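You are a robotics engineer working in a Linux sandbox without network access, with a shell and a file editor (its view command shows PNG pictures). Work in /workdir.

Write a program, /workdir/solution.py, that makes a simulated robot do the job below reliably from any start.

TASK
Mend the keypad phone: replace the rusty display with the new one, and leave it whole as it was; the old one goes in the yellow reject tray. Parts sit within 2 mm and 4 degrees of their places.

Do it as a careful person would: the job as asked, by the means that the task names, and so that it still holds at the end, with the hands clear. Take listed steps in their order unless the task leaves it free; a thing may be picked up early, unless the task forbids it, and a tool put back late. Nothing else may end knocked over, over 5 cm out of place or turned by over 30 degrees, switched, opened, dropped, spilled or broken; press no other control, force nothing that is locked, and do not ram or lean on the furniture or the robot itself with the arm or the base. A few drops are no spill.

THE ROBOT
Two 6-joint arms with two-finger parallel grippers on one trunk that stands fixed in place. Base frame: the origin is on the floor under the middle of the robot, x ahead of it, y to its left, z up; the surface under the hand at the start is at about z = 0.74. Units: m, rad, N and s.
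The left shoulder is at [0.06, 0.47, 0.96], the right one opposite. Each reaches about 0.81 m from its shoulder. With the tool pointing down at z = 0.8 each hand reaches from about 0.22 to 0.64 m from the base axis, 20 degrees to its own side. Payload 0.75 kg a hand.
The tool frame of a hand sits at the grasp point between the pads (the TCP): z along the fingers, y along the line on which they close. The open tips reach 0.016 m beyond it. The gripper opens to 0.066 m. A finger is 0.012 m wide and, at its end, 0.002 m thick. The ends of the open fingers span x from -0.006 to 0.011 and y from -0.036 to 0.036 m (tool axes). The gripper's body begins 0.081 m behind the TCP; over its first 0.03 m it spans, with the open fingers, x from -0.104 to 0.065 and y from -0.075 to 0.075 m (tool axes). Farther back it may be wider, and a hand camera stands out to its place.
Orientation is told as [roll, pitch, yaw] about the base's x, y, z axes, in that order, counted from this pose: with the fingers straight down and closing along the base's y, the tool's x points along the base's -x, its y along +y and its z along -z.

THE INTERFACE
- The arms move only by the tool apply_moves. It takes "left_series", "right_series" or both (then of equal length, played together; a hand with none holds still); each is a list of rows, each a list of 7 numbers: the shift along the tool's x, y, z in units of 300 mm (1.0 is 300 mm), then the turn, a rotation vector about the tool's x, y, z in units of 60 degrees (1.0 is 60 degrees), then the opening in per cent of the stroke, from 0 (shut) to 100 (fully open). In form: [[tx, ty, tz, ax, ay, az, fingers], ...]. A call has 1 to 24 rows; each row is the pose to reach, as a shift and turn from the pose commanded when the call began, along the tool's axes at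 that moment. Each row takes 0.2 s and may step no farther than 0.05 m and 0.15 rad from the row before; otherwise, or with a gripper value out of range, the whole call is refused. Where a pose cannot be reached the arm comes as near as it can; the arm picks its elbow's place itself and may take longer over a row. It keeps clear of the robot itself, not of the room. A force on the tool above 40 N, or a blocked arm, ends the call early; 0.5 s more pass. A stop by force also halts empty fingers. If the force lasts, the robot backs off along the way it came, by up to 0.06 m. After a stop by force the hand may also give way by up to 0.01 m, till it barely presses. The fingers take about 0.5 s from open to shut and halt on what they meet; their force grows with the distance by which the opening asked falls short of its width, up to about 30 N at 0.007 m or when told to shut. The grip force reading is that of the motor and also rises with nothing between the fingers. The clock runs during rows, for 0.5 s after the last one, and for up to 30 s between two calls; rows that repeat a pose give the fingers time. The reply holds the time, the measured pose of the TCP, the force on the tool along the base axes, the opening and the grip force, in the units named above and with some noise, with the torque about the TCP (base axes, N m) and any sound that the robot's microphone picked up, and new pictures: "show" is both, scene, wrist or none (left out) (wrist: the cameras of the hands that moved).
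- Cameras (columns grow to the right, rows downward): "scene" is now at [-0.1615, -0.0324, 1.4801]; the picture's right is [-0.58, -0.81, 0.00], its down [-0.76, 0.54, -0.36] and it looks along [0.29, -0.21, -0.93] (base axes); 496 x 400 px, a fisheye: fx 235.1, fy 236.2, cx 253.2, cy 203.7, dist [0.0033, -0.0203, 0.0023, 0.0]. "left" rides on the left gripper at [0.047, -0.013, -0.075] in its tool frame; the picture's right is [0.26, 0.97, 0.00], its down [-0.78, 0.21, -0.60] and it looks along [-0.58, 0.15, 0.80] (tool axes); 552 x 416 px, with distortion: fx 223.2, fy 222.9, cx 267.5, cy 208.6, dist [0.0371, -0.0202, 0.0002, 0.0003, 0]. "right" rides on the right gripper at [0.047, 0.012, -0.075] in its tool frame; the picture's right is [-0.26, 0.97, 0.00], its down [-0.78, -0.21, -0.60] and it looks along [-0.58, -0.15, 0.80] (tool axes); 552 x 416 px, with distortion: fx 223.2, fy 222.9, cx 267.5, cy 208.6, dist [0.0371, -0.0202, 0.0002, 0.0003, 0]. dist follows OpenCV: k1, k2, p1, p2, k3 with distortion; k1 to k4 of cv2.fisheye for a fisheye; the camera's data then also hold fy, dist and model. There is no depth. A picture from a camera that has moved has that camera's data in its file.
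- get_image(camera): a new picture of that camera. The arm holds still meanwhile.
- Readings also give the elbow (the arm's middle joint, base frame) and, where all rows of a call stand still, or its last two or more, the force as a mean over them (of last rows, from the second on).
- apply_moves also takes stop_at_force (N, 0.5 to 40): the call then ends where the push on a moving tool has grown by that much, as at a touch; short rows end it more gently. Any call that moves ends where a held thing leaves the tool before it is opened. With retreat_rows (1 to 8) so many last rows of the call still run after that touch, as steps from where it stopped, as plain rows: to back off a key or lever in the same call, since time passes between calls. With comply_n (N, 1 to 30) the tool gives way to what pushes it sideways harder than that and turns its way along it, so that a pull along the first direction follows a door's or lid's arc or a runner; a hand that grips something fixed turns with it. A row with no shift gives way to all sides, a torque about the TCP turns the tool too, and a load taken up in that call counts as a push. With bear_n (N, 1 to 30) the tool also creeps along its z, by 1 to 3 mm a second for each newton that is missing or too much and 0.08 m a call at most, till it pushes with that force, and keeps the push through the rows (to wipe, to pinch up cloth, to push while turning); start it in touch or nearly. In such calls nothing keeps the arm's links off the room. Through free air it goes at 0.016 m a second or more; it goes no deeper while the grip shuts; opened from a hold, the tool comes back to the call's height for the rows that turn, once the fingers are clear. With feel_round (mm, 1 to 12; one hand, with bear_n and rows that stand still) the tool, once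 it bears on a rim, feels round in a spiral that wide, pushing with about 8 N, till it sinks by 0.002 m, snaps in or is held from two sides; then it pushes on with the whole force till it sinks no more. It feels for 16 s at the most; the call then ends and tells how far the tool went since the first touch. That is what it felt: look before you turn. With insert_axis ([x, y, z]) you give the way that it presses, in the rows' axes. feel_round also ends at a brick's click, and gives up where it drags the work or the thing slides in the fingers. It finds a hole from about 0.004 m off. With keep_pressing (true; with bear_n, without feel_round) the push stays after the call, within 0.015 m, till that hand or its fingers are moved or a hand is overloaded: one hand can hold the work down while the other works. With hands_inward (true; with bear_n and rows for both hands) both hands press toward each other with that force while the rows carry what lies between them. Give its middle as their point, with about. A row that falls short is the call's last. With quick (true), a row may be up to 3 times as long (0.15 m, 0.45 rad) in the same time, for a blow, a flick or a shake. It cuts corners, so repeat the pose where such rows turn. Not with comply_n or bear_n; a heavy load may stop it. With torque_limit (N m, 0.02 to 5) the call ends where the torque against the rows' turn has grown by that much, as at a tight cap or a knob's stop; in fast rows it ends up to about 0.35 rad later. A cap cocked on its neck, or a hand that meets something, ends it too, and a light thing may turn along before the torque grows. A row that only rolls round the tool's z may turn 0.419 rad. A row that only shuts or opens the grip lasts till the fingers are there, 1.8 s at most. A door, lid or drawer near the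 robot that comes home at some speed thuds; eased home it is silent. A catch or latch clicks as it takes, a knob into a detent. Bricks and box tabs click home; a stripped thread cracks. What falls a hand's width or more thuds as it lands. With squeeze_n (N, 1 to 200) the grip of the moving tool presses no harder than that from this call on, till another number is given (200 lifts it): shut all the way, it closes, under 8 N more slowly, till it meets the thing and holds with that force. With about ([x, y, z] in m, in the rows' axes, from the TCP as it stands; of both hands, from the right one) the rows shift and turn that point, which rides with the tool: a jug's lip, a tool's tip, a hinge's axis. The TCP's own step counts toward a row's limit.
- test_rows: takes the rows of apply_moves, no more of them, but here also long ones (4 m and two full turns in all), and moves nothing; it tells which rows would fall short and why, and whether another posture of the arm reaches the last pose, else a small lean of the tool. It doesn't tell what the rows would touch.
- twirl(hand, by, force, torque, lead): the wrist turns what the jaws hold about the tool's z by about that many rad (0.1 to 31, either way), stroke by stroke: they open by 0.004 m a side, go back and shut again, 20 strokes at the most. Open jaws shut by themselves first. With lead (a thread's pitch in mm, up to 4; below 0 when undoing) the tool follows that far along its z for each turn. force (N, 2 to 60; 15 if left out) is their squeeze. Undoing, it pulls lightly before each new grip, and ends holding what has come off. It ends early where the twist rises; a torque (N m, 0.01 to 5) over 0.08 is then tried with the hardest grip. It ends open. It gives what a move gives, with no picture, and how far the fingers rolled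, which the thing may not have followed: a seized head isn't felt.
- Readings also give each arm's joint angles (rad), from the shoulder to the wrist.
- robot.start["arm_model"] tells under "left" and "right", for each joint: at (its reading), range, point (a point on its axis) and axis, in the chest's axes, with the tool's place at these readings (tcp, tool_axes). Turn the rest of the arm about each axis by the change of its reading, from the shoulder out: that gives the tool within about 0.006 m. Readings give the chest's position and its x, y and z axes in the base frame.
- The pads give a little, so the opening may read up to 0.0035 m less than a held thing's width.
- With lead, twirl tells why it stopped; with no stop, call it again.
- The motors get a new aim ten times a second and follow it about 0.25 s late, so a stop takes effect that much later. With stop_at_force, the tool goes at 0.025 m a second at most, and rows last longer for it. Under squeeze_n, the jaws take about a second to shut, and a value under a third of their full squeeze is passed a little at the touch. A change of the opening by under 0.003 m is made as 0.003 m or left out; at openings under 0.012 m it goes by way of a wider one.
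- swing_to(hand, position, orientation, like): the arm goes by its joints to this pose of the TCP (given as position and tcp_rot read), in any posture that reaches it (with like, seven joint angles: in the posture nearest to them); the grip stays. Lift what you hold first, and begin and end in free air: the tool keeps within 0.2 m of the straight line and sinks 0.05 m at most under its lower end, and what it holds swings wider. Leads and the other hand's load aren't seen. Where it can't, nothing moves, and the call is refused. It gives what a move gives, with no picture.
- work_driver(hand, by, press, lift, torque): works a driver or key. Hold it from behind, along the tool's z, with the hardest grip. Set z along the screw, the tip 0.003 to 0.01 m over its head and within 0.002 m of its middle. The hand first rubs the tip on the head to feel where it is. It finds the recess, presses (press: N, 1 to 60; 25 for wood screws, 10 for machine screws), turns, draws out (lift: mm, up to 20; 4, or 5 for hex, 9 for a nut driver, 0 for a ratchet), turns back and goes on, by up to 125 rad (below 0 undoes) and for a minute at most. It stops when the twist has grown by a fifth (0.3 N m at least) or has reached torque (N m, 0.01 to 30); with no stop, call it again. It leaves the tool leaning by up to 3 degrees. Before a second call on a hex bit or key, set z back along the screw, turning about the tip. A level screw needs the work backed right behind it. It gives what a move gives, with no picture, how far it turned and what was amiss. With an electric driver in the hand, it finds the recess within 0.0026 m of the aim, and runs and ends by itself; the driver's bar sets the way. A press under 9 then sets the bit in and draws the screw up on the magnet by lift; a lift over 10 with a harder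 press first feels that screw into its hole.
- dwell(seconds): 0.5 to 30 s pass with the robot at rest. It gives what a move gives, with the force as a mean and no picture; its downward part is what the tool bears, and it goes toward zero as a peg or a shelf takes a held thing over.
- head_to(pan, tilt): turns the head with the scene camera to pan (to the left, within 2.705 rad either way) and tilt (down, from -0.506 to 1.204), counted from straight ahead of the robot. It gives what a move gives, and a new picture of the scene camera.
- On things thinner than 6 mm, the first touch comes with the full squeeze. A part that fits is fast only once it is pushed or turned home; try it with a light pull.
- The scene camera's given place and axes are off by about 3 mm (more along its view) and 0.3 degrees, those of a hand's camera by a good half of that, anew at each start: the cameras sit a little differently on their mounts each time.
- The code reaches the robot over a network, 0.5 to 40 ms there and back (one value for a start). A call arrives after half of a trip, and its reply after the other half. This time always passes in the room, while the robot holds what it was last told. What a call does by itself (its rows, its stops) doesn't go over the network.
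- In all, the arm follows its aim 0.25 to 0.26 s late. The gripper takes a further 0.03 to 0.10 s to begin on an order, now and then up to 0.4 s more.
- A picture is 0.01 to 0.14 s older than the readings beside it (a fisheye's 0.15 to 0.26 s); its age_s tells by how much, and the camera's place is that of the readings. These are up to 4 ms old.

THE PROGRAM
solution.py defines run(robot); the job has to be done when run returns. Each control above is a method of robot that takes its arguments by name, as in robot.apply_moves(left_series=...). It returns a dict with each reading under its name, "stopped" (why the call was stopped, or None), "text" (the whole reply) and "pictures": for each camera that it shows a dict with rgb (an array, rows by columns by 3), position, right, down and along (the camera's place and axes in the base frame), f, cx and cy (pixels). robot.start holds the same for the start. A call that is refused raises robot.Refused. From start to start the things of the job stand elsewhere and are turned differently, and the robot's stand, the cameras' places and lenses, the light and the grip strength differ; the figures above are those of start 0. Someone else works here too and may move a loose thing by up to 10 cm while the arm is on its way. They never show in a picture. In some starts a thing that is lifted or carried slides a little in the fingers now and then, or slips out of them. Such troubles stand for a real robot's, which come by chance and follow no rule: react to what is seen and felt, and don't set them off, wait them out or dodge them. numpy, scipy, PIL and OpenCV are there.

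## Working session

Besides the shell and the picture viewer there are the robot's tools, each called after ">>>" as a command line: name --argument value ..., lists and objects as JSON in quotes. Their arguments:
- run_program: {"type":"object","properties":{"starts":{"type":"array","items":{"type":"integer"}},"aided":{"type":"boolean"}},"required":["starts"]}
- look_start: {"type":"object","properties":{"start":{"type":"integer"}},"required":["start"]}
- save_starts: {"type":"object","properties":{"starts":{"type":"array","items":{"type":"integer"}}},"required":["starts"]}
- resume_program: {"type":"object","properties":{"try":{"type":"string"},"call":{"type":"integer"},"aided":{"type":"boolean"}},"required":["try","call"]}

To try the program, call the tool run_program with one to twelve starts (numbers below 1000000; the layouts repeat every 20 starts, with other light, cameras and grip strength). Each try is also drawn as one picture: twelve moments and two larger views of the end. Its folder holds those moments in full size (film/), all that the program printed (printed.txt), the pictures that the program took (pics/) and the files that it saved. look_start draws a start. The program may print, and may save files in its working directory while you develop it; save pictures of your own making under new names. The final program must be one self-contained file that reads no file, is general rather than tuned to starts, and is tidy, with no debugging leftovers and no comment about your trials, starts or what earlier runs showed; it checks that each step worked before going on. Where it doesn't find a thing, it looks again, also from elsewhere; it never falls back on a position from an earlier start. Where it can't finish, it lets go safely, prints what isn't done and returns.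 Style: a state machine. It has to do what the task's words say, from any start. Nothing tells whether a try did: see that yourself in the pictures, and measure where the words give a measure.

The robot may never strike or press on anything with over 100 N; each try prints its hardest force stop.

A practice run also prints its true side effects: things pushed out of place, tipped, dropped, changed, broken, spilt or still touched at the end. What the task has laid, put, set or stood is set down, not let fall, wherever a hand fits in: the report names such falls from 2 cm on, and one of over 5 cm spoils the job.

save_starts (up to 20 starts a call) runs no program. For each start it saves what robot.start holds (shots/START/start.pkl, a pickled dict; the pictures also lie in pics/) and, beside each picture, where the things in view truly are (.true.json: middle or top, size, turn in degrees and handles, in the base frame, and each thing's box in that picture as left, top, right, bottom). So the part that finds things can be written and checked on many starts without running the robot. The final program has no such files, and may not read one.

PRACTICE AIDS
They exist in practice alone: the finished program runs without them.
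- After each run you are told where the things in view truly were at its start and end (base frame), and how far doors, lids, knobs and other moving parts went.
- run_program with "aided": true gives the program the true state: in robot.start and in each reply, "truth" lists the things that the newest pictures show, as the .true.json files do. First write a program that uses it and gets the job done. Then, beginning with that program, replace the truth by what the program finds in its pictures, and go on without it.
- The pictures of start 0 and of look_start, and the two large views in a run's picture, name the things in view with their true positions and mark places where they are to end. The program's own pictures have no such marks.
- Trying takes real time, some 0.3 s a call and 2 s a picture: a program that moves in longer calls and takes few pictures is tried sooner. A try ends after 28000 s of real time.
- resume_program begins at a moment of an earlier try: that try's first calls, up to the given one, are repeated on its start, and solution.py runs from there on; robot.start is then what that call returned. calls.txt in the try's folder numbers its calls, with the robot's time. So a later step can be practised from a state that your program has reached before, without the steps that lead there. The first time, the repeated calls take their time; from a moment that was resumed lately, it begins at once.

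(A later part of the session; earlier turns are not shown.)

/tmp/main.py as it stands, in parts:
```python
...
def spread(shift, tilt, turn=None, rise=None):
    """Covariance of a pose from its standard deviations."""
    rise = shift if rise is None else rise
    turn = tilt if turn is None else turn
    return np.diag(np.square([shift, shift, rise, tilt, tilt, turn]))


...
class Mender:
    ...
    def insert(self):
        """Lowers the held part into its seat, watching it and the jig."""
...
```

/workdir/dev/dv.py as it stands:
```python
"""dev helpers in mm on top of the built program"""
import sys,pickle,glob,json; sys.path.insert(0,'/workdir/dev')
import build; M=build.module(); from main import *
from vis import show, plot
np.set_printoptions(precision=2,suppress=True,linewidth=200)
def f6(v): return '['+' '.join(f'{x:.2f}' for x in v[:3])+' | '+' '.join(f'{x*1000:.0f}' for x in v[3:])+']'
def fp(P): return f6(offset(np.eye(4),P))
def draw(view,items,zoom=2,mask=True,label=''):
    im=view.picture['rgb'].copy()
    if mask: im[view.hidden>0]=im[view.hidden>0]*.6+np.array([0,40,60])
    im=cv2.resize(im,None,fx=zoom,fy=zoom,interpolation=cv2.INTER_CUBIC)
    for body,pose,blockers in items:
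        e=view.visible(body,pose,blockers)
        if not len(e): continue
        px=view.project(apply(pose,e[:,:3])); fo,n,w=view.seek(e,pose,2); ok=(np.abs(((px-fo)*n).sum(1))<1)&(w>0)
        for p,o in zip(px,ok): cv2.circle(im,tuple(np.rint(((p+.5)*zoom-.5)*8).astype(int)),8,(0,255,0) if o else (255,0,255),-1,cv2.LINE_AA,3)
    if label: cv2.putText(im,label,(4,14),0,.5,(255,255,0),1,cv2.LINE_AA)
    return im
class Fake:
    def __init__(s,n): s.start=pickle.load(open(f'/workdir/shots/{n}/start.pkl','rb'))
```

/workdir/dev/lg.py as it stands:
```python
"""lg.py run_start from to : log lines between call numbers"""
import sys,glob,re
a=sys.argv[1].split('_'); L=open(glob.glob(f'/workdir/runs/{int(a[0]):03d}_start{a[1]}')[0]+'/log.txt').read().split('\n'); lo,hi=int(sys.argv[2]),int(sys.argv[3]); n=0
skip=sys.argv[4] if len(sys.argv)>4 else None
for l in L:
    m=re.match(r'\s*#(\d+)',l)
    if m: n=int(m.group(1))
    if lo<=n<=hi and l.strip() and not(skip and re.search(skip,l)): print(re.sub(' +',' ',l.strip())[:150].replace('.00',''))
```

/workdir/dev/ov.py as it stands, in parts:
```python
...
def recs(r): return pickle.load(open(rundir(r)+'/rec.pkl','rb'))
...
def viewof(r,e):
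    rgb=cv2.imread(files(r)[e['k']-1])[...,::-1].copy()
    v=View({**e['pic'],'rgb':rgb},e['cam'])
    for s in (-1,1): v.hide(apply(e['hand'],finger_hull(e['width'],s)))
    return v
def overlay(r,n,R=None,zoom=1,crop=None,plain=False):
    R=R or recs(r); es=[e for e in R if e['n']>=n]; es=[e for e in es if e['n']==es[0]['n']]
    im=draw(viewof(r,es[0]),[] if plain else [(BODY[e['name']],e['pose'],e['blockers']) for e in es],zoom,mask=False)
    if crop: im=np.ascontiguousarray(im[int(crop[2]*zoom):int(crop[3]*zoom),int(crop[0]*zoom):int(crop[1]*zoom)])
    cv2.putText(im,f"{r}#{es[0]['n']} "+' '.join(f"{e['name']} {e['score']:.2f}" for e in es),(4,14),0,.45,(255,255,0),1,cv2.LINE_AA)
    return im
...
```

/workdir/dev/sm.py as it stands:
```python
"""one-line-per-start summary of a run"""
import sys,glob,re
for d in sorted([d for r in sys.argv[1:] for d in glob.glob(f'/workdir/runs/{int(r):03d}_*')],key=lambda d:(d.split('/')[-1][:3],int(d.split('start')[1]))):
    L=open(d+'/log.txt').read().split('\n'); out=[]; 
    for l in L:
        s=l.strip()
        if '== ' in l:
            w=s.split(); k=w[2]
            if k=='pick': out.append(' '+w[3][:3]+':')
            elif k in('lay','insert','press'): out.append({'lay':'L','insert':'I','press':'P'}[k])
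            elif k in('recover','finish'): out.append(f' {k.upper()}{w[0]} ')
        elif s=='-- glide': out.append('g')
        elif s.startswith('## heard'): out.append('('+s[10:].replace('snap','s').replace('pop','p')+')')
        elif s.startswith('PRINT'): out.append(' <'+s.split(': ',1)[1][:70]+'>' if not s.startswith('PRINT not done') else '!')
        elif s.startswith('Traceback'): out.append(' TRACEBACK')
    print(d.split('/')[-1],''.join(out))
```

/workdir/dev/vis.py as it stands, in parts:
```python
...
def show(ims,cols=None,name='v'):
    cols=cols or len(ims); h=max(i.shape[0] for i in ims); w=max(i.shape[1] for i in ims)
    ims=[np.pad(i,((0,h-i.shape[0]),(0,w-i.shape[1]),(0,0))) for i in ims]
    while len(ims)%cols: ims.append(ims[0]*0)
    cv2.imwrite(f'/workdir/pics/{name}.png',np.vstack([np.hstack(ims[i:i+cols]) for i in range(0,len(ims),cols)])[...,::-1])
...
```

>>> run_program --starts '[1,2,3,4,6,7]' --aided true

```text
start 1: the program ran to its end; ended at 621 s after 657 calls; force stops 0; side effects: none; picture: runs/025_start1/film.png
truly, at the start (base frame, m): new display middle [0.517, 0.182, 0.757], turned -116.0 degrees; front shell middle [0.485, -0.06, 0.771], turned -90.0 degrees; battery cover middle [0.485, -0.06, 0.778], turned -90.0 degrees; rejects top [0.419, 0.047, 0.744], turned -173.0 degrees; yellow reject tray middle [0.419, 0.047, 0.751], turned -173.0 degrees; parts board middle [0.517, 0.182, 0.747], turned -115.0 degrees; parts board middle [0.455, -0.26, 0.747], turned -90.0 degrees; yellow lead middle [0.389, 0.425, 0.742]
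truly, at the end (base frame, m): new display middle [0.506, -0.06, 0.771], turned -90.0 degrees; phone board middle [0.485, -0.06, 0.775], turned -90.0 degrees; front shell middle [0.485, -0.06, 0.771], turned -90.0 degrees; battery cover middle [0.485, -0.06, 0.778], turned -90.0 degrees; rusty display middle [0.419, 0.046, 0.746], turned -173.0 degrees; rejects top [0.419, 0.047, 0.744], turned -173.0 degrees; yellow lead middle [0.389, 0.425, 0.742]; parts board middle [0.455, -0.26, 0.747], turned -90.0 degrees; parts board middle [0.517, 0.182, 0.747], turned -115.0 degrees; orange keypad phone middle [0.646, 0.378, 0.772], turned -90.0 degrees; purple phone middle [0.667, 0.466, 0.772], turned -90.0 degrees; yellow reject tray middle [0.419, 0.047, 0.751], turned -173.0 degrees; green phone middle [0.664, 0.554, 0.772], turned -90.0 degrees
chassis to rails: the right arm stopped: stopped in row 1 (right hand): the held thing left the tool; the commanded pose is now the measured one

start 2: the program ran to its end; ended at 547 s after 582 calls; force stops 0; side effects: none; picture: runs/025_start2/film.png
truly, at the start (base frame, m): new display middle [0.479, 0.134, 0.757], turned -94.0 degrees; front shell middle [0.385, -0.06, 0.771], turned -90.0 degrees; battery cover middle [0.385, -0.06, 0.778], turned -90.0 degrees; rejects top [0.305, 0.13, 0.744], turned -87.0 degrees; yellow reject tray middle [0.305, 0.13, 0.751], turned -87.0 degrees; parts board middle [0.479, 0.134, 0.747], turned -93.0 degrees; parts board middle [0.355, -0.26, 0.747], turned -90.0 degrees; leaflet middle [0.672, 0.06, 0.873], turned -91.0 degrees; yellow small plug middle [0.431, 0.404, 0.744], turned -90.0 degrees; orange keypad phone middle [0.546, 0.378,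 0.772], turned -90.0 degrees; yellow lead middle [0.289, 0.425, 0.742]; yellow wide plug middle [0.431, 0.446, 0.744], turned -90.0 degrees; purple phone middle [0.567, 0.466, 0.772], turned -90.0 degrees; brown pin plug middle [0.435, 0.522, 0.744], turned -90.0 degrees
truly, at the end (base frame, m): new display middle [0.406, -0.06, 0.771], turned -90.0 degrees; front shell middle [0.385, -0.06, 0.771], turned -90.0 degrees; battery cover middle [0.385, -0.06, 0.778], turned -90.0 degrees; rusty display middle [0.307, 0.132, 0.746], turned -41.0 degrees; rejects top [0.305, 0.13, 0.744], turned -87.0 degrees; yellow lead middle [0.289, 0.425, 0.742]; parts board middle [0.355, -0.26, 0.747], turned -90.0 degrees; orange keypad phone middle [0.546, 0.378, 0.772], turned -90.0 degrees; purple phone middle [0.567, 0.466, 0.772], turned -90.0 degrees; yellow reject tray middle [0.305, 0.13, 0.751], turned -87.0 degrees; green phone middle [0.564, 0.554, 0.772], turned -90.0 degrees; parts board middle [0.479, 0.134, 0.747], turned -93.0 degrees

start 3: the program ran to its end; ended at 235 s after 197 calls; force stops 0; side effects: none; picture: runs/025_start3/film.png
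truly, at the start (base frame, m): new display middle [0.445, 0.033, 0.757], turned -121.0 degrees; front shell middle [0.385, -0.16, 0.771], turned -90.0 degrees; battery cover middle [0.385, -0.16, 0.778], turned -90.0 degrees; rejects top [0.305, 0.03, 0.744], turned -87.0 degrees; yellow reject tray middle [0.305, 0.03, 0.751], turned -87.0 degrees; parts board middle [0.445, 0.033, 0.747], turned -120.0 degrees; parts board middle [0.355, -0.36, 0.747], turned -90.0 degrees; leaflet middle [0.66, -0.118, 0.873], turned -83.0 degrees; yellow small plug middle [0.431, 0.304, 0.744], turned -90.0 degrees; orange keypad phone middle [0.546, 0.278, 0.772], turned -90.0 degrees; yellow lead middle [0.289, 0.325, 0.742]; yellow wide plug middle [0.431, 0.346, 0.744], turned -90.0 degrees; purple phone middle [0.567, 0.366, 0.772], turned -90.0 degrees
truly, at the end (base frame, m): new display middle [0.445, 0.033, 0.757], turned -121.0 degrees; phone board middle [0.362, -0.265, 0.757], turned -90.0 degrees; blue battery middle [0.352, -0.386, 0.758], turned -90.0 degrees; front shell middle [0.385, -0.16, 0.771], turned -90.0 degrees; inner chassis middle [0.354, -0.325, 0.76], turned -90.0 degrees; battery cover middle [0.348, -0.447, 0.763], turned -90.0 degrees; rusty display middle [0.309, 0.008, 0.746], turned 135.0 degrees; rejects top [0.305, 0.03, 0.744], turned -87.0 degrees; parts board middle [0.355, -0.36, 0.747], turned -90.0 degrees; yellow lead middle [0.289, 0.325, 0.742]; purple phone middle [0.567, 0.366, 0.772], turned -90.0 degrees; green phone middle [0.564, 0.454, 0.772], turned -90.0 degrees; orange keypad phone middle [0.546, 0.278, 0.772], turned -90.0 degrees; yellow reject tray middle [0.305, 0.03, 0.751], turned -87.0 degrees
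rusty display to reject tray: the right arm stopped: stopped in row 15 (right hand): the held thing left the tool; the commanded pose is now the measured one
rusty display to reject tray: the left arm does not reach that far
rusty display to reject tray: the left arm does not reach that far
rusty display to reject tray: the left arm does not reach that far
rusty display to reject tray: the left arm does not reach that far
rusty display to reject tray: the left arm does not reach that far
rusty display to reject tray: the left arm does not reach that far
rusty display to reject tray: the left arm does not reach that far
rusty display to reject tray: the left arm does not reach that far
rusty display to reject tray: the left arm does not reach that far
rusty display to reject tray: the left arm does not reach that far
rusty display to reject tray: the left arm does not reach that far
not done: rusty display to reject tray
not done: new display to jig
not done: board to jig
not done: chassis to jig
not done: battery to jig
not done: cover to jig

start 4: the program ran to its end; ended at 512 s after 533 calls; force stops 0; side effects: none; picture: runs/025_start4/film.png
truly, at the start (base frame, m): new display middle [0.455, 0.105, 0.757], turned -66.0 degrees; front shell middle [0.385, -0.11, 0.771], turned -90.0 degrees; battery cover middle [0.385, -0.11, 0.778], turned -90.0 degrees; rejects top [0.305, 0.08, 0.744], turned -87.0 degrees; yellow reject tray middle [0.305, 0.08, 0.751], turned -87.0 degrees; parts board middle [0.455, 0.105, 0.747], turned -65.0 degrees; parts board middle [0.355, -0.31, 0.747], turned -90.0 degrees; yellow small plug middle [0.431, 0.354, 0.744], turned -90.0 degrees; yellow lead middle [0.289, 0.375, 0.742]; orange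 keypad phone middle [0.546, 0.328, 0.772], turned -90.0 degrees; leaflet middle [0.676, -0.044, 0.873], turned -78.0 degrees; yellow wide plug middle [0.431, 0.396, 0.744], turned -90.0 degrees
truly, at the end (base frame, m): new display middle [0.406, -0.11, 0.771], turned -90.0 degrees; blue battery middle [0.365, -0.169, 0.743], turned -90.0 degrees; front shell middle [0.385, -0.11, 0.771], turned -90.0 degrees; inner chassis middle [0.385, -0.11, 0.777], turned -91.0 degrees; battery cover middle [0.356, -0.399, 0.763], turned -92.0 degrees; rusty display middle [0.306, 0.081, 0.746], turned -178.0 degrees; rejects top [0.305, 0.08, 0.744], turned -87.0 degrees; yellow lead middle [0.289, 0.375, 0.742]; parts board middle [0.356, -0.321, 0.747], turned -91.0 degrees; yellow wide plug middle [0.431, 0.396, 0.744], turned -90.0 degrees; orange keypad phone middle [0.546, 0.328, 0.772], turned -90.0 degrees; purple phone middle [0.567, 0.416, 0.772], turned -90.0 degrees; green phone middle [0.564, 0.504, 0.772], turned -90.0 degrees; yellow reject tray middle [0.305, 0.08, 0.751], turned -87.0 degrees; parts board middle [0.455, 0.105, 0.747], turned -65.0 degrees
battery to jig: the right arm stopped: stopped in row 14 (right hand): the held thing left the tool; the commanded pose is now the measured one
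battery to jig: the fingers did not close on it
battery to jig: the fingers did not close on it
battery to jig: the fingers did not close on it
battery to jig: the fingers did not close on it
not done: battery to jig
not done: cover to jig

start 6: the program ran to its end; ended at 597 s after 699 calls; force stops 0; side effects: none; picture: runs/025_start6/film.png
truly, at the start (base frame, m): new display middle [0.429, 0.104, 0.757], turned -92.0 degrees; front shell middle [0.385, -0.11, 0.771], turned -90.0 degrees; battery cover middle [0.385, -0.11, 0.778], turned -90.0 degrees; rejects top [0.305, 0.08, 0.744], turned -87.0 degrees; yellow reject tray middle [0.305, 0.08, 0.751], turned -87.0 degrees; parts board middle [0.355, -0.31, 0.747], turned -90.0 degrees; parts board middle [0.429, 0.104, 0.747], turned -91.0 degrees; leaflet middle [0.612, -0.177, 0.873], turned -89.0 degrees; yellow lead middle [0.289, 0.375, 0.742]
truly, at the end (base frame, m): new display middle [0.406, -0.11, 0.771], turned -90.0 degrees; front shell middle [0.385, -0.11, 0.771], turned -90.0 degrees; battery cover middle [0.385, -0.11, 0.778], turned -90.0 degrees; rusty display middle [0.304, 0.082, 0.746], turned -178.0 degrees; rejects top [0.305, 0.08, 0.744], turned -87.0 degrees; yellow lead middle [0.289, 0.375, 0.742]; parts board middle [0.355, -0.31, 0.747], turned -90.0 degrees; yellow wide plug middle [0.431, 0.396, 0.744], turned -90.0 degrees; yellow small plug middle [0.431, 0.354, 0.744], turned -90.0 degrees; orange keypad phone middle [0.546, 0.328, 0.772], turned -90.0 degrees; purple phone middle [0.567, 0.416, 0.772], turned -90.0 degrees; green phone middle [0.564, 0.504, 0.772], turned -90.0 degrees; leaflet middle [0.612, -0.177, 0.873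], turned -89.0 degrees; yellow reject tray middle [0.305, 0.08, 0.751], turned -87.0 degrees; parts board middle [0.429, 0.104, 0.747], turned -91.0 degrees
board to jig: the right arm stopped: stopped in row 3 (right hand): the held thing left the tool; the commanded pose is now the measured one

start 7: the program ran to its end; ended at 528 s after 586 calls; force stops 0; side effects: none; picture: runs/025_start7/film.png
truly, at the start (base frame, m): new display middle [0.426, 0.137, 0.757], turned -100.0 degrees; front shell middle [0.435, -0.11, 0.771], turned -90.0 degrees; battery cover middle [0.435, -0.11, 0.778], turned -90.0 degrees; rejects top [0.374, 0.009, 0.744], turned -84.0 degrees; parts board middle [0.426, 0.137, 0.747], turned -99.0 degrees; parts board middle [0.405, -0.31, 0.747], turned -90.0 degrees; yellow reject tray middle [0.374, 0.009, 0.751], turned -84.0 degrees; leaflet middle [0.661, -0.188, 0.873], turned -89.0 degrees; yellow lead middle [0.339, 0.375, 0.742]; yellow wide plug middle [0.481, 0.396, 0.744], turned -90.0 degrees; orange keypad phone middle [0.596, 0.328, 0.772], turned -90.0 degrees
truly, at the end (base frame, m): new display middle [0.456, -0.11, 0.771], turned -90.0 degrees; front shell middle [0.435, -0.11, 0.771], turned -90.0 degrees; battery cover middle [0.435, -0.11, 0.778], turned -90.0 degrees; rusty display middle [0.374, 0.009, 0.746], turned -84.0 degrees; rejects top [0.374, 0.009, 0.744], turned -84.0 degrees; yellow lead middle [0.339, 0.375, 0.742]; parts board middle [0.405, -0.31, 0.747], turned -90.0 degrees; yellow small plug middle [0.481, 0.354, 0.744], turned -90.0 degrees; orange keypad phone middle [0.596, 0.328, 0.772], turned -90.0 degrees; parts board middle [0.426, 0.137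, 0.747], turned -99.0 degrees; purple phone middle [0.617, 0.416, 0.772], turned -90.0 degrees; green phone middle [0.614, 0.504, 0.772], turned -90.0 degrees; leaflet middle [0.661, -0.188, 0.873], turned -89.0 degrees
```

```bash
cd /workdir && python3 dev/sm.py 25 | sed 's/<the left arm does not reach that far> RECOVER#[0-9]* //g; s/<the \(right\|left\) arm stopped: stopped in \(row [0-9]*\)[^>]*>/<slip \2>/g' | cut -c1-330; for s in 1 3 4 6; do echo "--- $s"; grep -B7 -A12 "## STOP" runs/025_start$s/log.txt | grep -v "PRINT\|-- release\|== recover\|jig ok" | sed 's/  */ /g' | cut -c1-125 | head -16; done
```

```text
025_start1  cov:(p)(p)(s)L bat:L cha:(p)L <slip row 1> RECOVER#97  cha:L boa:L rus:L rus:L new:L new:Ig boa:Ig cha:IgP(s) bat:Ig cov:IggP(s) FINISH#654 
025_start2  cov:(p)L bat:L cha:(p)L boa:L rus:L new:L new:Ig boa:Ig cha:IgP(s) bat:Ig cov:IgP(s) FINISH#579 
025_start3  cov:(p)L bat:L cha:(p)L boa:L rus:L <slip row 15> RECOVER#158            <the left arm does not reach that far> FINISH#194 !!!!!!
025_start4  cov:(p)L bat:L cha:(p)L boa:L rus:L new:L new:Ig boa:Ig cha:IgP(s) bat:I <slip row 14> RECOVER#469  bat: <the fingers did not close on it> RECOVER#484  bat: <the fingers did not close on it> RECOVER#499  bat: <the fingers did not close on it> RECOVER#512  bat: <the fingers did not close on it> RECOVER#525  bat: FINIS
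025_start6  cov:(p)L bat:L cha:(p)L boa:L rus:L new:L new:Ig boa:Ig <slip row 3> RECOVER#367  cha:IgP(s) bat:Ig cov:IgggP(s) FINISH#696 
025_start7  cov:(p)L bat:L cha:(p)(s)(p)L boa:L rus:L new:L new:Ig boa:Ig cha:IgP(s) bat:Ig cov:IgP(s) FINISH#583 
--- 1
 #93 chassis ok 1.00/183 n1 [485.81 -59.70 772.92 | 5 -0 -29] T[486 -60] z773 y0 t0
 -- lift
 ## heard: pop
 move [0.24 0.10 0.51 | -1 2 -0] f [ 0. -0.3 -2.7]
 move [-1.79 -1.83 -4.28 | -10 9 0] f [ 2.6 1.2 -1.6]
#95 == lay chassis > rails
 move [1.12 -0.03 1.27 | -0 -5 2] f [ 5.5 5.1 -1.8]
 ## STOP stopped in row 1 (right hand): the held thing left the tool; the commanded pose is now the measured one
 open 55 -> 55.0 [474.03 -59.31 801.69 | 8 -4 -28] f [ 4.5 6.5 -2.3]
 move [2.12 1.90 11.92 | 17 -20 -1] f [ 0.6 0.2 -1.2]
#100 == look chassis > rails
 move [-0.51 0.60 1.10 | 2 1 -2] f [ 3.1 2.2 -1. ]
 #102 chassis ok 1.00/204 n7 [485.00 -61.59 773.71 | 2 -3 -54] T[485 -60] z774 y-1 t0
#102 == pick chassis > rails
 plan right -0.00 [455.42 -226.11 755.60 | -1 -3 -28]
 open 55 -> 55.0 [454.86 -60.82 875.19 | -1 -47 -30] f [ 0.5 0.6 -0.1]
--- 3
 open 0 -> 36.7 [409.31 -166.03 773.02 | -13 -1 -88] f [-0.6 -0.8 -0.3]
 #154 rusty display ok 0.96/151 n1 [409.16 -165.98 771.21 | -11 -8 -88] T[ 406 -160] z769 y0 t0
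 -- lift
 move [0.53 0.38 0.69 | 1 -1 0] f [ 0.9 0.9 -2.7]
 move [-0.63 -0.76 -1.86 | -6 4 0] f [-0.3 0. -2.5]
#156 == lay rusty display > reject tray
 move [0.25 -0.06 0.71 | 4 -1 -1] f [ 2.1 1.6 -1.6]
 ## STOP stopped in row 15 (right hand): the held thing left the tool; the commanded pose is now the measured one
 open 45 -> 45.4 [320.79 8.33 794.50 | 5 1 94] f [ 0.7 1.2 -0.2]
 move [2.04 3.97 11.13 | 23 -14 -0] f [ 0.1 0. -1.8]
#161 == look rusty display > reject tray
 move [-1.35 -0.02 0.08 | -2 -4 2] f [ 3. 5.8 -1.6]
 #163 rusty display NO 0.33/165 n7 [312.70 -4.01 772.12 | 11 -1 -873] T[309 8] z744 y225 t180
 move [0.08 0.02 -0.50 | -5 3 -0] f [ 1. 0.1 -1. ]
 move [-0.97 -0.26 -1.51 | -2 -1 1] f [-2.3 4.2 -0.4]
 #167 rusty display NO 0.42/165 n7 [305.14 1.31 771.36 | 22 4 -742] T[309 8] z744 y225 t180
--- 4
 open 0 -> 32.9 [357.31 -327.88 756.83 | 7 -4 32] f [ 2.9 1.4 -1.2]
 #465 battery ok 0.98/94 n1 [357.03 -327.90 755.19 | 6 -2 31] T[ 356 -330] z755 y0 t0
 -- lift
 move [-1.06 -0.44 -0.48 | -1 5 0] f [-0.8 0. -3. ]
 move [-0.52 -0.17 -0.39 | -1 5 1] f [ 0.2 -0.4 -1.8]
#467 == insert battery > jig
 move [-0.07 -2.30 -0.58 | -0 -5 3] f [ 0.8 -0.5 -2.9]
 ## STOP stopped in row 14 (right hand): the held thing left the tool; the commanded pose is now the measured one
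 open 42 -> 42.0 [367.71 -141.81 801.61 | 1 -5 29] f [ 0.7 0.1 -1.8]
 move [2.69 2.59 8.43 | 14 -13 2] f [ 0.5 1. -2.2]
#472 == look battery > jig
 move [-0.99 1.07 0.58 | -1 -2 -0] f [ 2.7 2.6 -1.4]
 #474 battery ok 0.97/118 n7 [365.25 -169.70 742.89 | -68 12 122] T[ 365 -173] z740 y5 t11
 move [1.32 -0.59 -0.20 | 1 -3 -4] f [-0.3 0. 1.6]
 #476 battery ok 0.92/118 n7 [364.67 -169.65 743.40 | -77 10 115] T[ 365 -173] z740 y5 t11
#476 == pick battery > jig
--- 6
 miss [0.38 -0.31 0.52 | -12 6 -1]
 push [-4] [373.66 -110.09 770.23 | 8 -2 51] f [-1.3 0.1 9.4]
 #365 board ok 1.00/198 n1 [383.35 -109.78 773.12 | -10 1 56] T[ 385 -110] z773 y0 t1
 miss [0.36 -0.29 0.41 | -12 4 -1]
 open 48 -> 49.6 [373.15 -109.99 769.44 | 8 -2 51] f [ 0.5 1.1 -0.4]
 ## STOP stopped in row 3 (right hand): the held thing left the tool; the commanded pose is now the measured one
 open 48 -> 47.9 [375.17 -110.19 775.63 | 7 -7 52] f [ 1.3 0.7 -1. ]
 move [2.59 2.90 9.49 | 14 -12 -2] f [ 0. 0.3 -2.6]
#370 == look board > jig
 move [-1.45 -1.27 -3.66 | -8 -1 6] f [ 1.5 2.2 -1.5]
 #372 board ok 1.00/214 n7 [383.71 -109.45 773.07 | 1 -6 55] T[ 385 -110] z773 y0 t0
 seen board look [0.11 -0.53 0.01 | -1 -5 -0] [0.53 0.31] True
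#373 == look chassis > jig
 move [1.20 -1.17 1.39 | 3 -1 -3] f [ 2.7 2.9 -2. ]
```

```bash
cd /workdir && python3 dev/lg.py 25_4 476 486 | cut -c1-120; python3 - <<'E'
import sys; sys.path.insert(0,'/workdir/dev')
from ov import *
import time
R=recs('25_4')
for e in [e for e in R if e['name']=='battery' and 474<=e['n']<=484]:
    v=viewof('25_4',e); t=time.time(); f=v.fit(BATTERY,e['pose'],spread(5,.3),[],6); print(e['n'],fp(e['pose']),f"{e['score']:.2f}",fp(f.pose),f'{f.score:.2f}',(np.sqrt(np.diag(f.cov))*[1,1,1,1e3,1e3,1e3]).round(1),f'{time.time()-t:.3f}')
show([overlay('25_4',476,R,plain=True),overlay('25_4',483,R,plain=True),overlay('25_3',163,plain=True),overlay('25_4',489,R,plain=True)],2)
E
```

```text
#476 battery ok 0.92/118 n7 [364.67 -169.65 743.40 | -77 10 115] T[ 365 -173] z740 y5 t11
#476 == pick battery > jig
plan right -0 [368.43 -106.75 778.61 | -1 1 27]
open 42 -> 42.0 [353.21 -172.30 793.02 | -1 -5 119] f [0.4 1.8 0.2]
move [-1.80 -1.19 -1.19 | -0 -1 -2] f [-2.4 -1.7 0.1]
#479 battery ok 0.97/118 n1 [364.44 -170.40 743.23 | -127 8 112] T[ 365 -173] z740 y5 t11
move [-1.08 0.46 -0.06 | 3 3 -2] f [-2.4 -3. 0.2]
#481 battery ok 0.97/118 n1 [364.32 -171.07 743.28 | -152 8 113] T[ 365 -173] z740 y5 t11
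move [0.57 0.04 4.71 | 2 -1 6] f [-6.2 -7.1 12. ]
#483 battery ok 0.97/116 n1 [364.48 -170.90 742.97 | -160 8 113] T[ 365 -173] z740 y5 t11
open 0 -> 0.0 [362.97 -170.91 749.67 | -154 9 121] f [ 1.6 1.7 -1.3]
PRINT battery to jig: the fingers did not close on it
#484 == recover battery > jig
-- release
open 42 -> 40.1 [363.27 -172.84 750.32 | -156 15 126] f [-0.5 -3. 4.6]
move [-0.92 -0.70 -1.03 | -1 2 -5] f [-0.2 -0.5 -1.6]
474 [365.25 -169.70 742.89 | -68 12 122] 0.97 [365.42 -170.30 742.50 | -181 5 111] 0.99 [ 0.5  0.4  1.3 51.  28.7  9.4] 0.009
476 [364.67 -169.65 743.40 | -77 10 115] 0.92 [364.78 -170.19 743.31 | -205 1 104] 0.97 [ 0.4  0.2  0.8 28.2 15.5  7.2] 0.008
479 [364.44 -170.40 743.23 | -127 8 112] 0.97 [364.45 -170.63 743.22 | -191 8 108] 0.95 [ 0.2  0.1  0.5 25.4 12.8  6.1] 0.008
481 [364.32 -171.07 743.28 | -152 8 113] 0.97 [364.41 -171.19 743.13 | -184 5 113] 0.97 [ 0.2  0.1  0.4 20.1 10.4  5.4] 0.008
483 [364.48 -170.90 742.97 | -160 8 113] 0.97 [364.58 -171.02 742.73 | -183 8 111] 0.97 [ 0.2  0.1  0.4 20.5 10.4  5.6] 0.008
```

```bash
cd /workdir; ls; ls src dev; wc src/*; cat src/a_base.py src/b_shapes.py src/c_view.py
```

```text
dev
lay.py
pics
runs
shots
solution.py
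src
start0
tile.py
dev:
__pycache__
base.py
build.py
cal1.py
cal2.py
ctl.py
dv.py
ed.py
hook.py
ins.py
jm.py
kin.py
lg.py
ov.py
resid.py
resid2.py
seats.py
sm.py
trk.py
vis.py
x1.py

src:
a_base.py
b_shapes.py
c_view.py
d_arm.py
e_things.py
f_mender.py
   85   387  2814 src/a_base.py
  109   813  5393 src/b_shapes.py
  157  1090  8737 src/c_view.py
  213  1261 10929 src/d_arm.py
  101   635  4854 src/e_things.py
  435  1983 17922 src/f_mender.py
 1100  6169 50649 total
"""Mends the keypad phone: its rusty display is swapped for the new one.

Cover, battery, chassis and board are lifted out and laid on the rails, the rusty
display goes into the reject tray, and the new display and the four parts go back in.
Every thing is located by fitting a model of its edges to the hand cameras' pictures.

Lengths are in mm and angles in rad. A pose is a 4 x 4 matrix. A thing's own frame sits
at the middle of its underside, x along the phone toward its lens, z up. A hand's frame
sits between its fingertips, with the base's axes when the fingers point down.
"""
import re
from collections import namedtuple
from itertools import product

import cv2
import numpy as np
from numpy.linalg import inv, norm, solve
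from scipy.ndimage import gaussian_filter1d
from scipy.spatial.transform import Rotation

TABLE = 740.0                   # height of the table top


class Trouble(Exception):
    """A step did not work out; it may be tried again."""


# ---------------------------------------------------------------- geometry

def rigid(rotation, position):
    pose = np.eye(4)
    pose[:3, :3], pose[:3, 3] = rotation, position
    return pose


def frame(x=0.0, y=0.0, z=0.0, roll=0.0, pitch=0.0, yaw=0.0):
    return rigid(Rotation.from_euler("xyz", [roll, pitch, yaw]).as_matrix(), [x, y, z])


def from_axes(axes, position):
    """The pose with these roughly orthogonal axes, at a position given in metres."""
    u, _, v = np.linalg.svd(np.transpose(axes))
    return rigid(u @ v, 1000 * np.array(position))


def twist(vector):
    """The pose that shifts by vector[:3] and turns by the rotation vector vector[3:]."""
    return rigid(Rotation.from_rotvec(vector[3:]).as_matrix(), vector[:3])


def offset(origin, pose):
    """Shift and turn that lead from origin to pose, in origin's axes."""
    change = inv(origin) @ pose
    return np.r_[change[:3, 3], Rotation.from_matrix(change[:3, :3]).as_rotvec()]


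def error(pose, goal):
    """Shift and turn that lead from pose to goal, in the base's axes."""
    turn = Rotation.from_matrix(goal[:3, :3] @ pose[:3, :3].T)
    return np.r_[goal[:3, 3] - pose[:3, 3], turn.as_rotvec()]


def apply(pose, points):
    return np.asarray(points) @ pose[:3, :3].T + pose[:3, 3]


def heading(pose):
    return np.arctan2(pose[1, 0], pose[0, 0])


def slope(pose):
    return np.arccos(np.clip(pose[2, 2], -1, 1))


def flat(pose, z):
    """The level pose at height z with the place and heading of this one."""
    return frame(pose[0, 3], pose[1, 3], z, yaw=heading(pose))


def spread(shift, tilt, turn=None, rise=None):
    """Covariance of a pose from its standard deviations."""
    rise = shift if rise is None else rise
    turn = tilt if turn is None else turn
    return np.diag(np.square([shift, shift, rise, tilt, tilt, turn]))


# ---------------------------------------------------------------- what things look like

# An edge is told by the mix of red, green and blue that is stronger on its inner side.
BRIGHT, DARK, PALE, RED, NOT_RED, GREEN, BLUE, ORANGE, YELLOW, GREY = range(10)
MIXES = np.array([(.33, .34, .33), (-.33, -.34, -.33), (0, .2, .8), (1, -.5, -.5),
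                  (-1, .5, .5), (-.8, 1, -.2), (-1, 0, 1), (1, 0, -1), (.5, .5, -1),
                  (-.9, -.3, .6)], np.float32)

# Columns of a table of edge points. FACING is 1 where the point only shows if the side
# face beside it is turned to the camera, -1 where it only shows if it is not, else 0.
POINT, TANGENT, OUTWARD, COLOUR, FACING = slice(0, 3), slice(3, 6), slice(6, 9), 9, 10

# edges: the table of edge points; solids: boxes (x0, x1, y0, y1, z0, z1) that hide things
Shape = namedtuple("Shape", "edges solids")


def line(start, end, outward, colour, pace=2.0, facing=0):
    start, run = np.array(start, float), np.subtract(end, start)
    count = max(1, round(norm(run) / pace))
    points = start + np.outer((np.arange(count) + 0.5) / count, run)
    return np.c_[points, np.tile(np.r_[run / norm(run), outward, colour, facing], (count, 1))]


def ring(x, y, z, radius, colour, count=12):
    angles = (np.arange(count) + 0.5) * 2 * np.pi / count
    outward = np.c_[np.cos(angles), np.sin(angles), np.zeros(count)]
    return np.c_[[x, y, z] + radius * outward, np.cross([0, 0, 1], outward), outward,
                 np.tile([colour, 0], (count, 1))]


def patch(x0, x1, half, z, colour, corner=1.0, sides="near far left right", **options):
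    """The rim of a level rectangle that reaches from -half to half in y."""
    rims = {"near": ((x0, corner - half, z), (x0, half - corner, z), (-1, 0, 0)),
            "far": ((x1, corner - half, z), (x1, half - corner, z), (1, 0, 0)),
            "left": ((x0 + corner, half, z), (x1 - corner, half, z), (0, 1, 0)),
            "right": ((x0 + corner, -half, z), (x1 - corner, -half, z), (0, -1, 0))}
    return np.vstack([line(*rims[side], colour, **options) for side in sides.split()])


def slab(length, width, height, colour, corner, pace):
    """The outline of an upright box: the foot of its seen faces, the top of the others."""
    return np.vstack([patch(-length / 2, length / 2, width / 2, z, colour, corner,
                            pace=pace, facing=facing) for z, facing in ((0, 1), (height, -1))])


def shape(edges, solids=()):
    return Shape(np.vstack(edges), np.reshape(solids, (-1, 6)).astype(float))


# The jig with the phone's front shell and keypad in it; its frame sits on the table.
JIG = shape(
    [slab(176, 84, 6.5, DARK, 7, 2.5),
     patch(-69.3, -58.4, 17, 29.1, ORANGE), patch(58.4, 69.3, 17, 29.1, ORANGE),
     *(ring(x, y, 6.5, 3.35, BRIGHT) for x in (-76.4, 76.4) for y in (-32.2, 32.2)),
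     patch(-46.4, -6.2, 19.1, 32.9, BRIGHT, 4),
     *(ring(-26.24 + 7.01 * i, 12.03 * j, 32.9, 1.43, DARK, 4)
       for i in range(-2, 3) for j in (-1, 0, 1))],
    [(-57, 57, -24, 24, 26, 29.5), (-69, 69, -16.8, 16.8, 7, 28), (70, 96, -9, 9, 18, 38)])
RAILS = shape([slab(150, 250, 4, GREY, 10, 4)])
TRAY = shape([slab(90, 110, 22, YELLOW, 10, 3)])

COVER = shape(
    [slab(116, 50, 15.5, RED, 5, 2), ring(38.4, 0, 15.5, 5.56, NOT_RED, 24)],
    [(-57.5, 57.5, -24.5, 24.5, 0, 15)])
BATTERY = shape(
    [patch(-26.5, 18.2, 17, 5.1, BLUE, sides="near left right"),
     patch(18.2, 26.5, 17, 5.1, ORANGE), patch(-22.1, -13.8, 9.2, 5.1, BRIGHT)],
    [(-26, 26, -16.5, 16.5, 0, 4.8)])
CHASSIS = shape(
    [patch(-56, 56, 23, 5, PALE, 4), patch(-23, -8.8, 15.1, 5, BRIGHT),
     ring(38.5, 0, 9.15, 4.3, DARK, 24)[np.r_[0:5, 19:24]],
     patch(16, 28.9, 9, 7.8, DARK, 3, sides="far", pace=1)],
    [(-55.5, 55.5, -22.5, 22.5, 0.5, 4.5)])
BOARD = shape(
    [patch(-54, -3, 21, 1, GREEN, sides="near left right"),
     patch(27, 54, 21, 1, GREEN, sides="far left right"),
     patch(-1.85, 26.5, 20.2, 3, PALE), patch(-30, -13.7, 13.1, 2.4, ORANGE)],
    [(-53.5, 53.5, -20.5, 20.5, 0, 0.7), (-1.2, 26, -20, 20, 1, 2.7)])
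DISPLAY = shape(
    [patch(-23.1, 23.1, 19.15, 4, PALE, facing=-1), patch(-22.1, 21.35, 17.8, 4, DARK),
     patch(-22, -5.45, 7.95, 4, ORANGE, sides="far left right", pace=1.3),
     patch(-13.45, -8.3, 5, 4.2, DARK, pace=1.3)],
    [(-22.5, 22.5, -18.5, 18.5, 0, 3.5)])


def finger_lines(width, side):
    """Tip corners of a finger, and how its near and far outlines run up from them."""
    y = side * width / 2
    return (np.array([-4.67, y + side * 3.89, 0]), np.array([-6.36, side * 11.71, 30]),
            np.array([4.67, y, 0]), np.array([11.0, side * 3.07, 30]))


def finger_hull(width, side):
    """Points whose hull covers a finger as the hand's camera sees it."""
    near, near_run, far, far_run = finger_lines(width, side)
    return [near, far, near + 1.2 * near_run, far + 2.5 * far_run,
            near + (-15, side * 45, 58), near + (-12, side * 110, 58), far + (30, side * 90, 55)]


def fingers(width):
    edges = []
    for side in (-1, 1):
        near, near_run, far, far_run = finger_lines(width, side)
        edges += [line(far - (1.2, 0, 0), far - (8.2, 0, 0), (0, -side, -1), DARK, 0.9),
                  line(near + 0.08 * near_run, near + near_run, (-1, 0, 0), DARK, 1.5),
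                  line(far + 0.08 * far_run, far + far_run, (1, -side, 0), DARK, 1.5)]
    return shape(edges)


# ---------------------------------------------------------------- seeing

# score: the share of the edge points in view that were found; count: how many were in view
Fit = namedtuple("Fit", "pose cov score count")


class View:
    """One picture and the pose of the camera that took it."""

    def __init__(self, picture, pose):
        self.picture, self.pose = picture, pose
        rgb = picture["rgb"].astype(np.float32)
        self.rgb = rgb * (150 / max(np.percentile(rgb, 75), 40))
        self.hidden = np.zeros(rgb.shape[:2], np.uint8)

    def project(self, points):
        """Pixel coordinates of points in the base frame."""
        picture, k = self.picture, self.picture["dist"]
        local = apply(inv(self.pose), points)
        xy = local[..., :2] / np.maximum(local[..., 2:], 1.0)
        r2 = np.sum(xy ** 2, axis=-1, keepdims=True) + 1e-12
        if picture["model"] == "fisheye":
            angle = np.arctan(np.sqrt(r2))
            xy = xy * angle * np.polyval([*k[::-1], 1], angle ** 2) / np.sqrt(r2)
        else:
            r2, skew = np.minimum(r2, 3.0), np.array([k[3], k[2]])
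            gain = np.polyval([k[4], k[1], k[0], 1], r2) + 2 * (xy @ skew)[..., None]
            xy = xy * gain + r2 * skew
        return xy * [picture["f"], picture["fy"]] + [picture["cx"], picture["cy"]]

    def hide(self, points):
        """Marks what lies behind the hull of these points as hidden."""
        hull = cv2.convexHull(np.clip(self.project(points), -3000, 3000).astype(np.int32))
        cv2.fillConvexPoly(self.hidden, hull, 1)
        cv2.polylines(self.hidden, [hull], True, 1, 9)

    def shows(self, pixels):
        rows, columns = self.hidden.shape
        inside = np.all((pixels > 3) & (pixels < [columns - 4, rows - 4]), axis=-1)
        u, v = np.moveaxis(np.clip(pixels, 0, [columns - 1, rows - 1]).astype(int), -1, 0)
        return inside & (self.hidden[v, u] == 0)

    def sample(self, pixels, blur=0.0):
        rgb = cv2.GaussianBlur(self.rgb, (0, 0), blur) if blur else self.rgb
        return cv2.remap(rgb, pixels.astype(np.float32), None, cv2.INTER_LINEAR,
                         borderMode=cv2.BORDER_REPLICATE)

    def visible(self, body, pose, blockers=()):
        """The edge points of a body that should show; blockers are (solids, pose) pairs."""
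        edges, eye = body.edges, self.pose[:3, 3]
        points = apply(pose, edges[:, POINT])
        toward = np.sum(edges[:, OUTWARD] * (apply(inv(pose), eye) - edges[:, POINT]), axis=1)
        keep = self.shows(self.project(points)) & (toward * edges[:, FACING] >= 0)
        for solids, place in [(body.solids, pose), *blockers]:
            local = apply(inv(place), points)
            ray = apply(inv(place), eye) - local + 1e-9
            for box in solids:
                ends = np.array([(box[0::2] - local) / ray, (box[1::2] - local) / ray])
                enter, leave = ends.min(axis=0).max(axis=1), ends.max(axis=0).min(axis=1)
                keep &= ~((enter < leave) & (leave > 0) & (enter < 1))
        return edges[keep]

    def seek(self, edges, pose, reach):
        """Seeks each edge point across its edge: where it is, the normal, and a weight."""
        pixels = self.project(apply(pose, edges[:, POINT]))
        along, out = (self.project(apply(pose, edges[:, POINT] + 0.1 * edges[:, way])) - pixels
                      for way in (TANGENT, OUTWARD))
        along /= norm(along, axis=1, keepdims=True) + 1e-9
        normal = along[:, ::-1] * [1, -1]
        normal *= np.sign(np.sum(normal * out, axis=1, keepdims=True))
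        steps = np.arange(-reach - 2, reach + 2.01, 0.5)
        across = pixels[:, None] + normal[:, None] * steps[:, None]
        profile = np.mean([self.sample(across + k * along[:, None]) for k in (-1.2, 0, 1.2)], 0)
        profile = np.einsum("nsc,nc->ns", profile, MIXES[edges[:, COLOUR].astype(int)])
        fall = -2 * gaussian_filter1d(profile, 1.4, axis=1, order=1, mode="nearest")
        before, here, after = fall[:, :-2], fall[:, 1:-1], fall[:, 2:]
        steps = steps[1:-1]
        peaks = (here >= before) & (here > after) & (here > 2.5) & (np.abs(steps) <= reach)
        merit = peaks * np.sqrt(np.abs(here)) * np.exp(-0.5 * (steps / (0.8 * reach)) ** 2)
        best = np.arange(len(edges)), merit.argmax(axis=1)
        bend = np.minimum(before[best] - 2 * here[best] + after[best], -1e-6)
        shift = steps[best[1]] + 0.5 * np.clip(0.5 * (before - after)[best] / bend, -0.5, 0.5)
        weight = (merit[best] > 0) * np.clip(here[best] / 12, 0.2, 1)
        return pixels + normal * shift[:, None], normal, weight

    def fit(self, body, guess, cov, blockers=(), reach=8.0):
        """The body's most likely pose, given a guess and its covariance (own axes)."""
        change, prior = np.zeros(6), inv(cov)
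        probes = np.diag([1e-3] * 3 + [1e-5] * 3)
        for reach in np.geomspace(reach, 2, 3 + int(reach / 3)):
            edges = self.visible(body, guess @ twist(change), blockers)
            if len(edges) < 15:
                return Fit(guess, cov, 0.0, len(edges))
            found, normal, weight = self.seek(edges, guess @ twist(change), reach)

            def misses(vector):
                pixels = self.project(apply(guess @ twist(vector), edges[:, POINT]))
                return np.sum((pixels - found) * normal, axis=1)

            miss = misses(change)
            jacobian = np.transpose([(misses(change + p) - miss) / p.sum() for p in probes])
            for scale in np.maximum(reach / np.arange(2, 6), 0.5):
                trust = weight / (1 + (miss / scale) ** 2) ** 2 / max(reach / 3, 1) ** 2
                information = jacobian.T @ (jacobian * trust[:, None]) + prior
                change = change - solve(information, jacobian.T @ (trust * miss) + prior @ change)
                miss = misses(change)
        score = np.mean((np.abs(miss) < 1) & (weight > 0))
        return Fit(guess @ twist(change), inv(information), score, len(edges))

    def from_above(self, centre, size, cell):
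        """The picture laid on the level plane through centre: colours, and where they hold."""
        steps = cell * np.arange(-size, size + 1)
        grid = np.stack(np.meshgrid(steps, steps, [0], indexing="ij"), axis=-1)[:, :, 0]
        pixels = self.project(grid + centre)
        per_cell = cell * self.picture["f"] / norm(self.pose[:3, 3] - centre)
        return self.sample(pixels, 0.4 * per_cell), self.shows(pixels)

    def sweep(self, body, guess, radius, cell, swing, count):
        """Tries a level body at all places and headings round a guess; gives the best poses."""
        edges = body.edges[body.edges[:, FACING] <= 0]
        edges = edges[::1 + len(edges) // 80]
        top, extent = np.median(edges[:, 2]), norm(edges[:, :2], axis=1).max()
        inner, margin = int(radius / cell), int(extent / cell) + 2
        rgb, valid = self.from_above(guess[:3, 3] + [0, 0, top], inner + margin, cell)
        answers = {}
        for colour in set(edges[:, COLOUR]):
            fall = -np.array(np.gradient(rgb @ MIXES[int(colour)]))
            fall *= valid / (norm(fall, axis=0) + 3)
            for way in range(16):
                match = fall[0] * np.cos(way * np.pi / 8) + fall[1] * np.sin(way * np.pi / 8)
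                match = np.maximum(match, 0).astype(np.float32) ** 3
                answers[colour, way] = match + cv2.dilate(match, np.ones((3, 3), np.uint8))
        pace = min(1.5 * cell / extent, 0.15)
        yaws = heading(guess) + pace * np.arange(-int(swing / pace), int(swing / pace) + 1)
        size = 2 * inner + 1
        scores = np.zeros((len(yaws), size, size), np.float32)
        for score, yaw in zip(scores, yaws):
            turn = frame(yaw=yaw)
            cells = np.rint(apply(turn, edges[:, POINT])[:, :2] / cell).astype(int) + margin
            out = apply(turn, edges[:, OUTWARD])
            ways = np.rint(np.arctan2(out[:, 1], out[:, 0]) * 8 / np.pi).astype(int) % 16
            for (i, j), colour, way in zip(cells, edges[:, COLOUR], ways):
                score += answers[colour, way][i:i + size, j:j + size]
        found, near = [], int(0.3 * extent / cell) + 1
        for _ in range(count):
            k, i, j = np.unravel_index(scores.argmax(), scores.shape)
            x, y = guess[:2, 3] + cell * (np.array([i, j]) - inner)
            found.append((scores[k, i, j] / len(edges) / 2, frame(x, y, guess[2, 3], yaw=yaws[k])))
            alike = np.cos(yaws - yaws[k]) > 0
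            scores[alike, max(i - near, 0):i + near + 1, max(j - near, 0):j + near + 1] = 0
        return found


def camera_pose(picture):
    return from_axes([picture["right"], picture["down"], picture["along"]], picture["position"])
```

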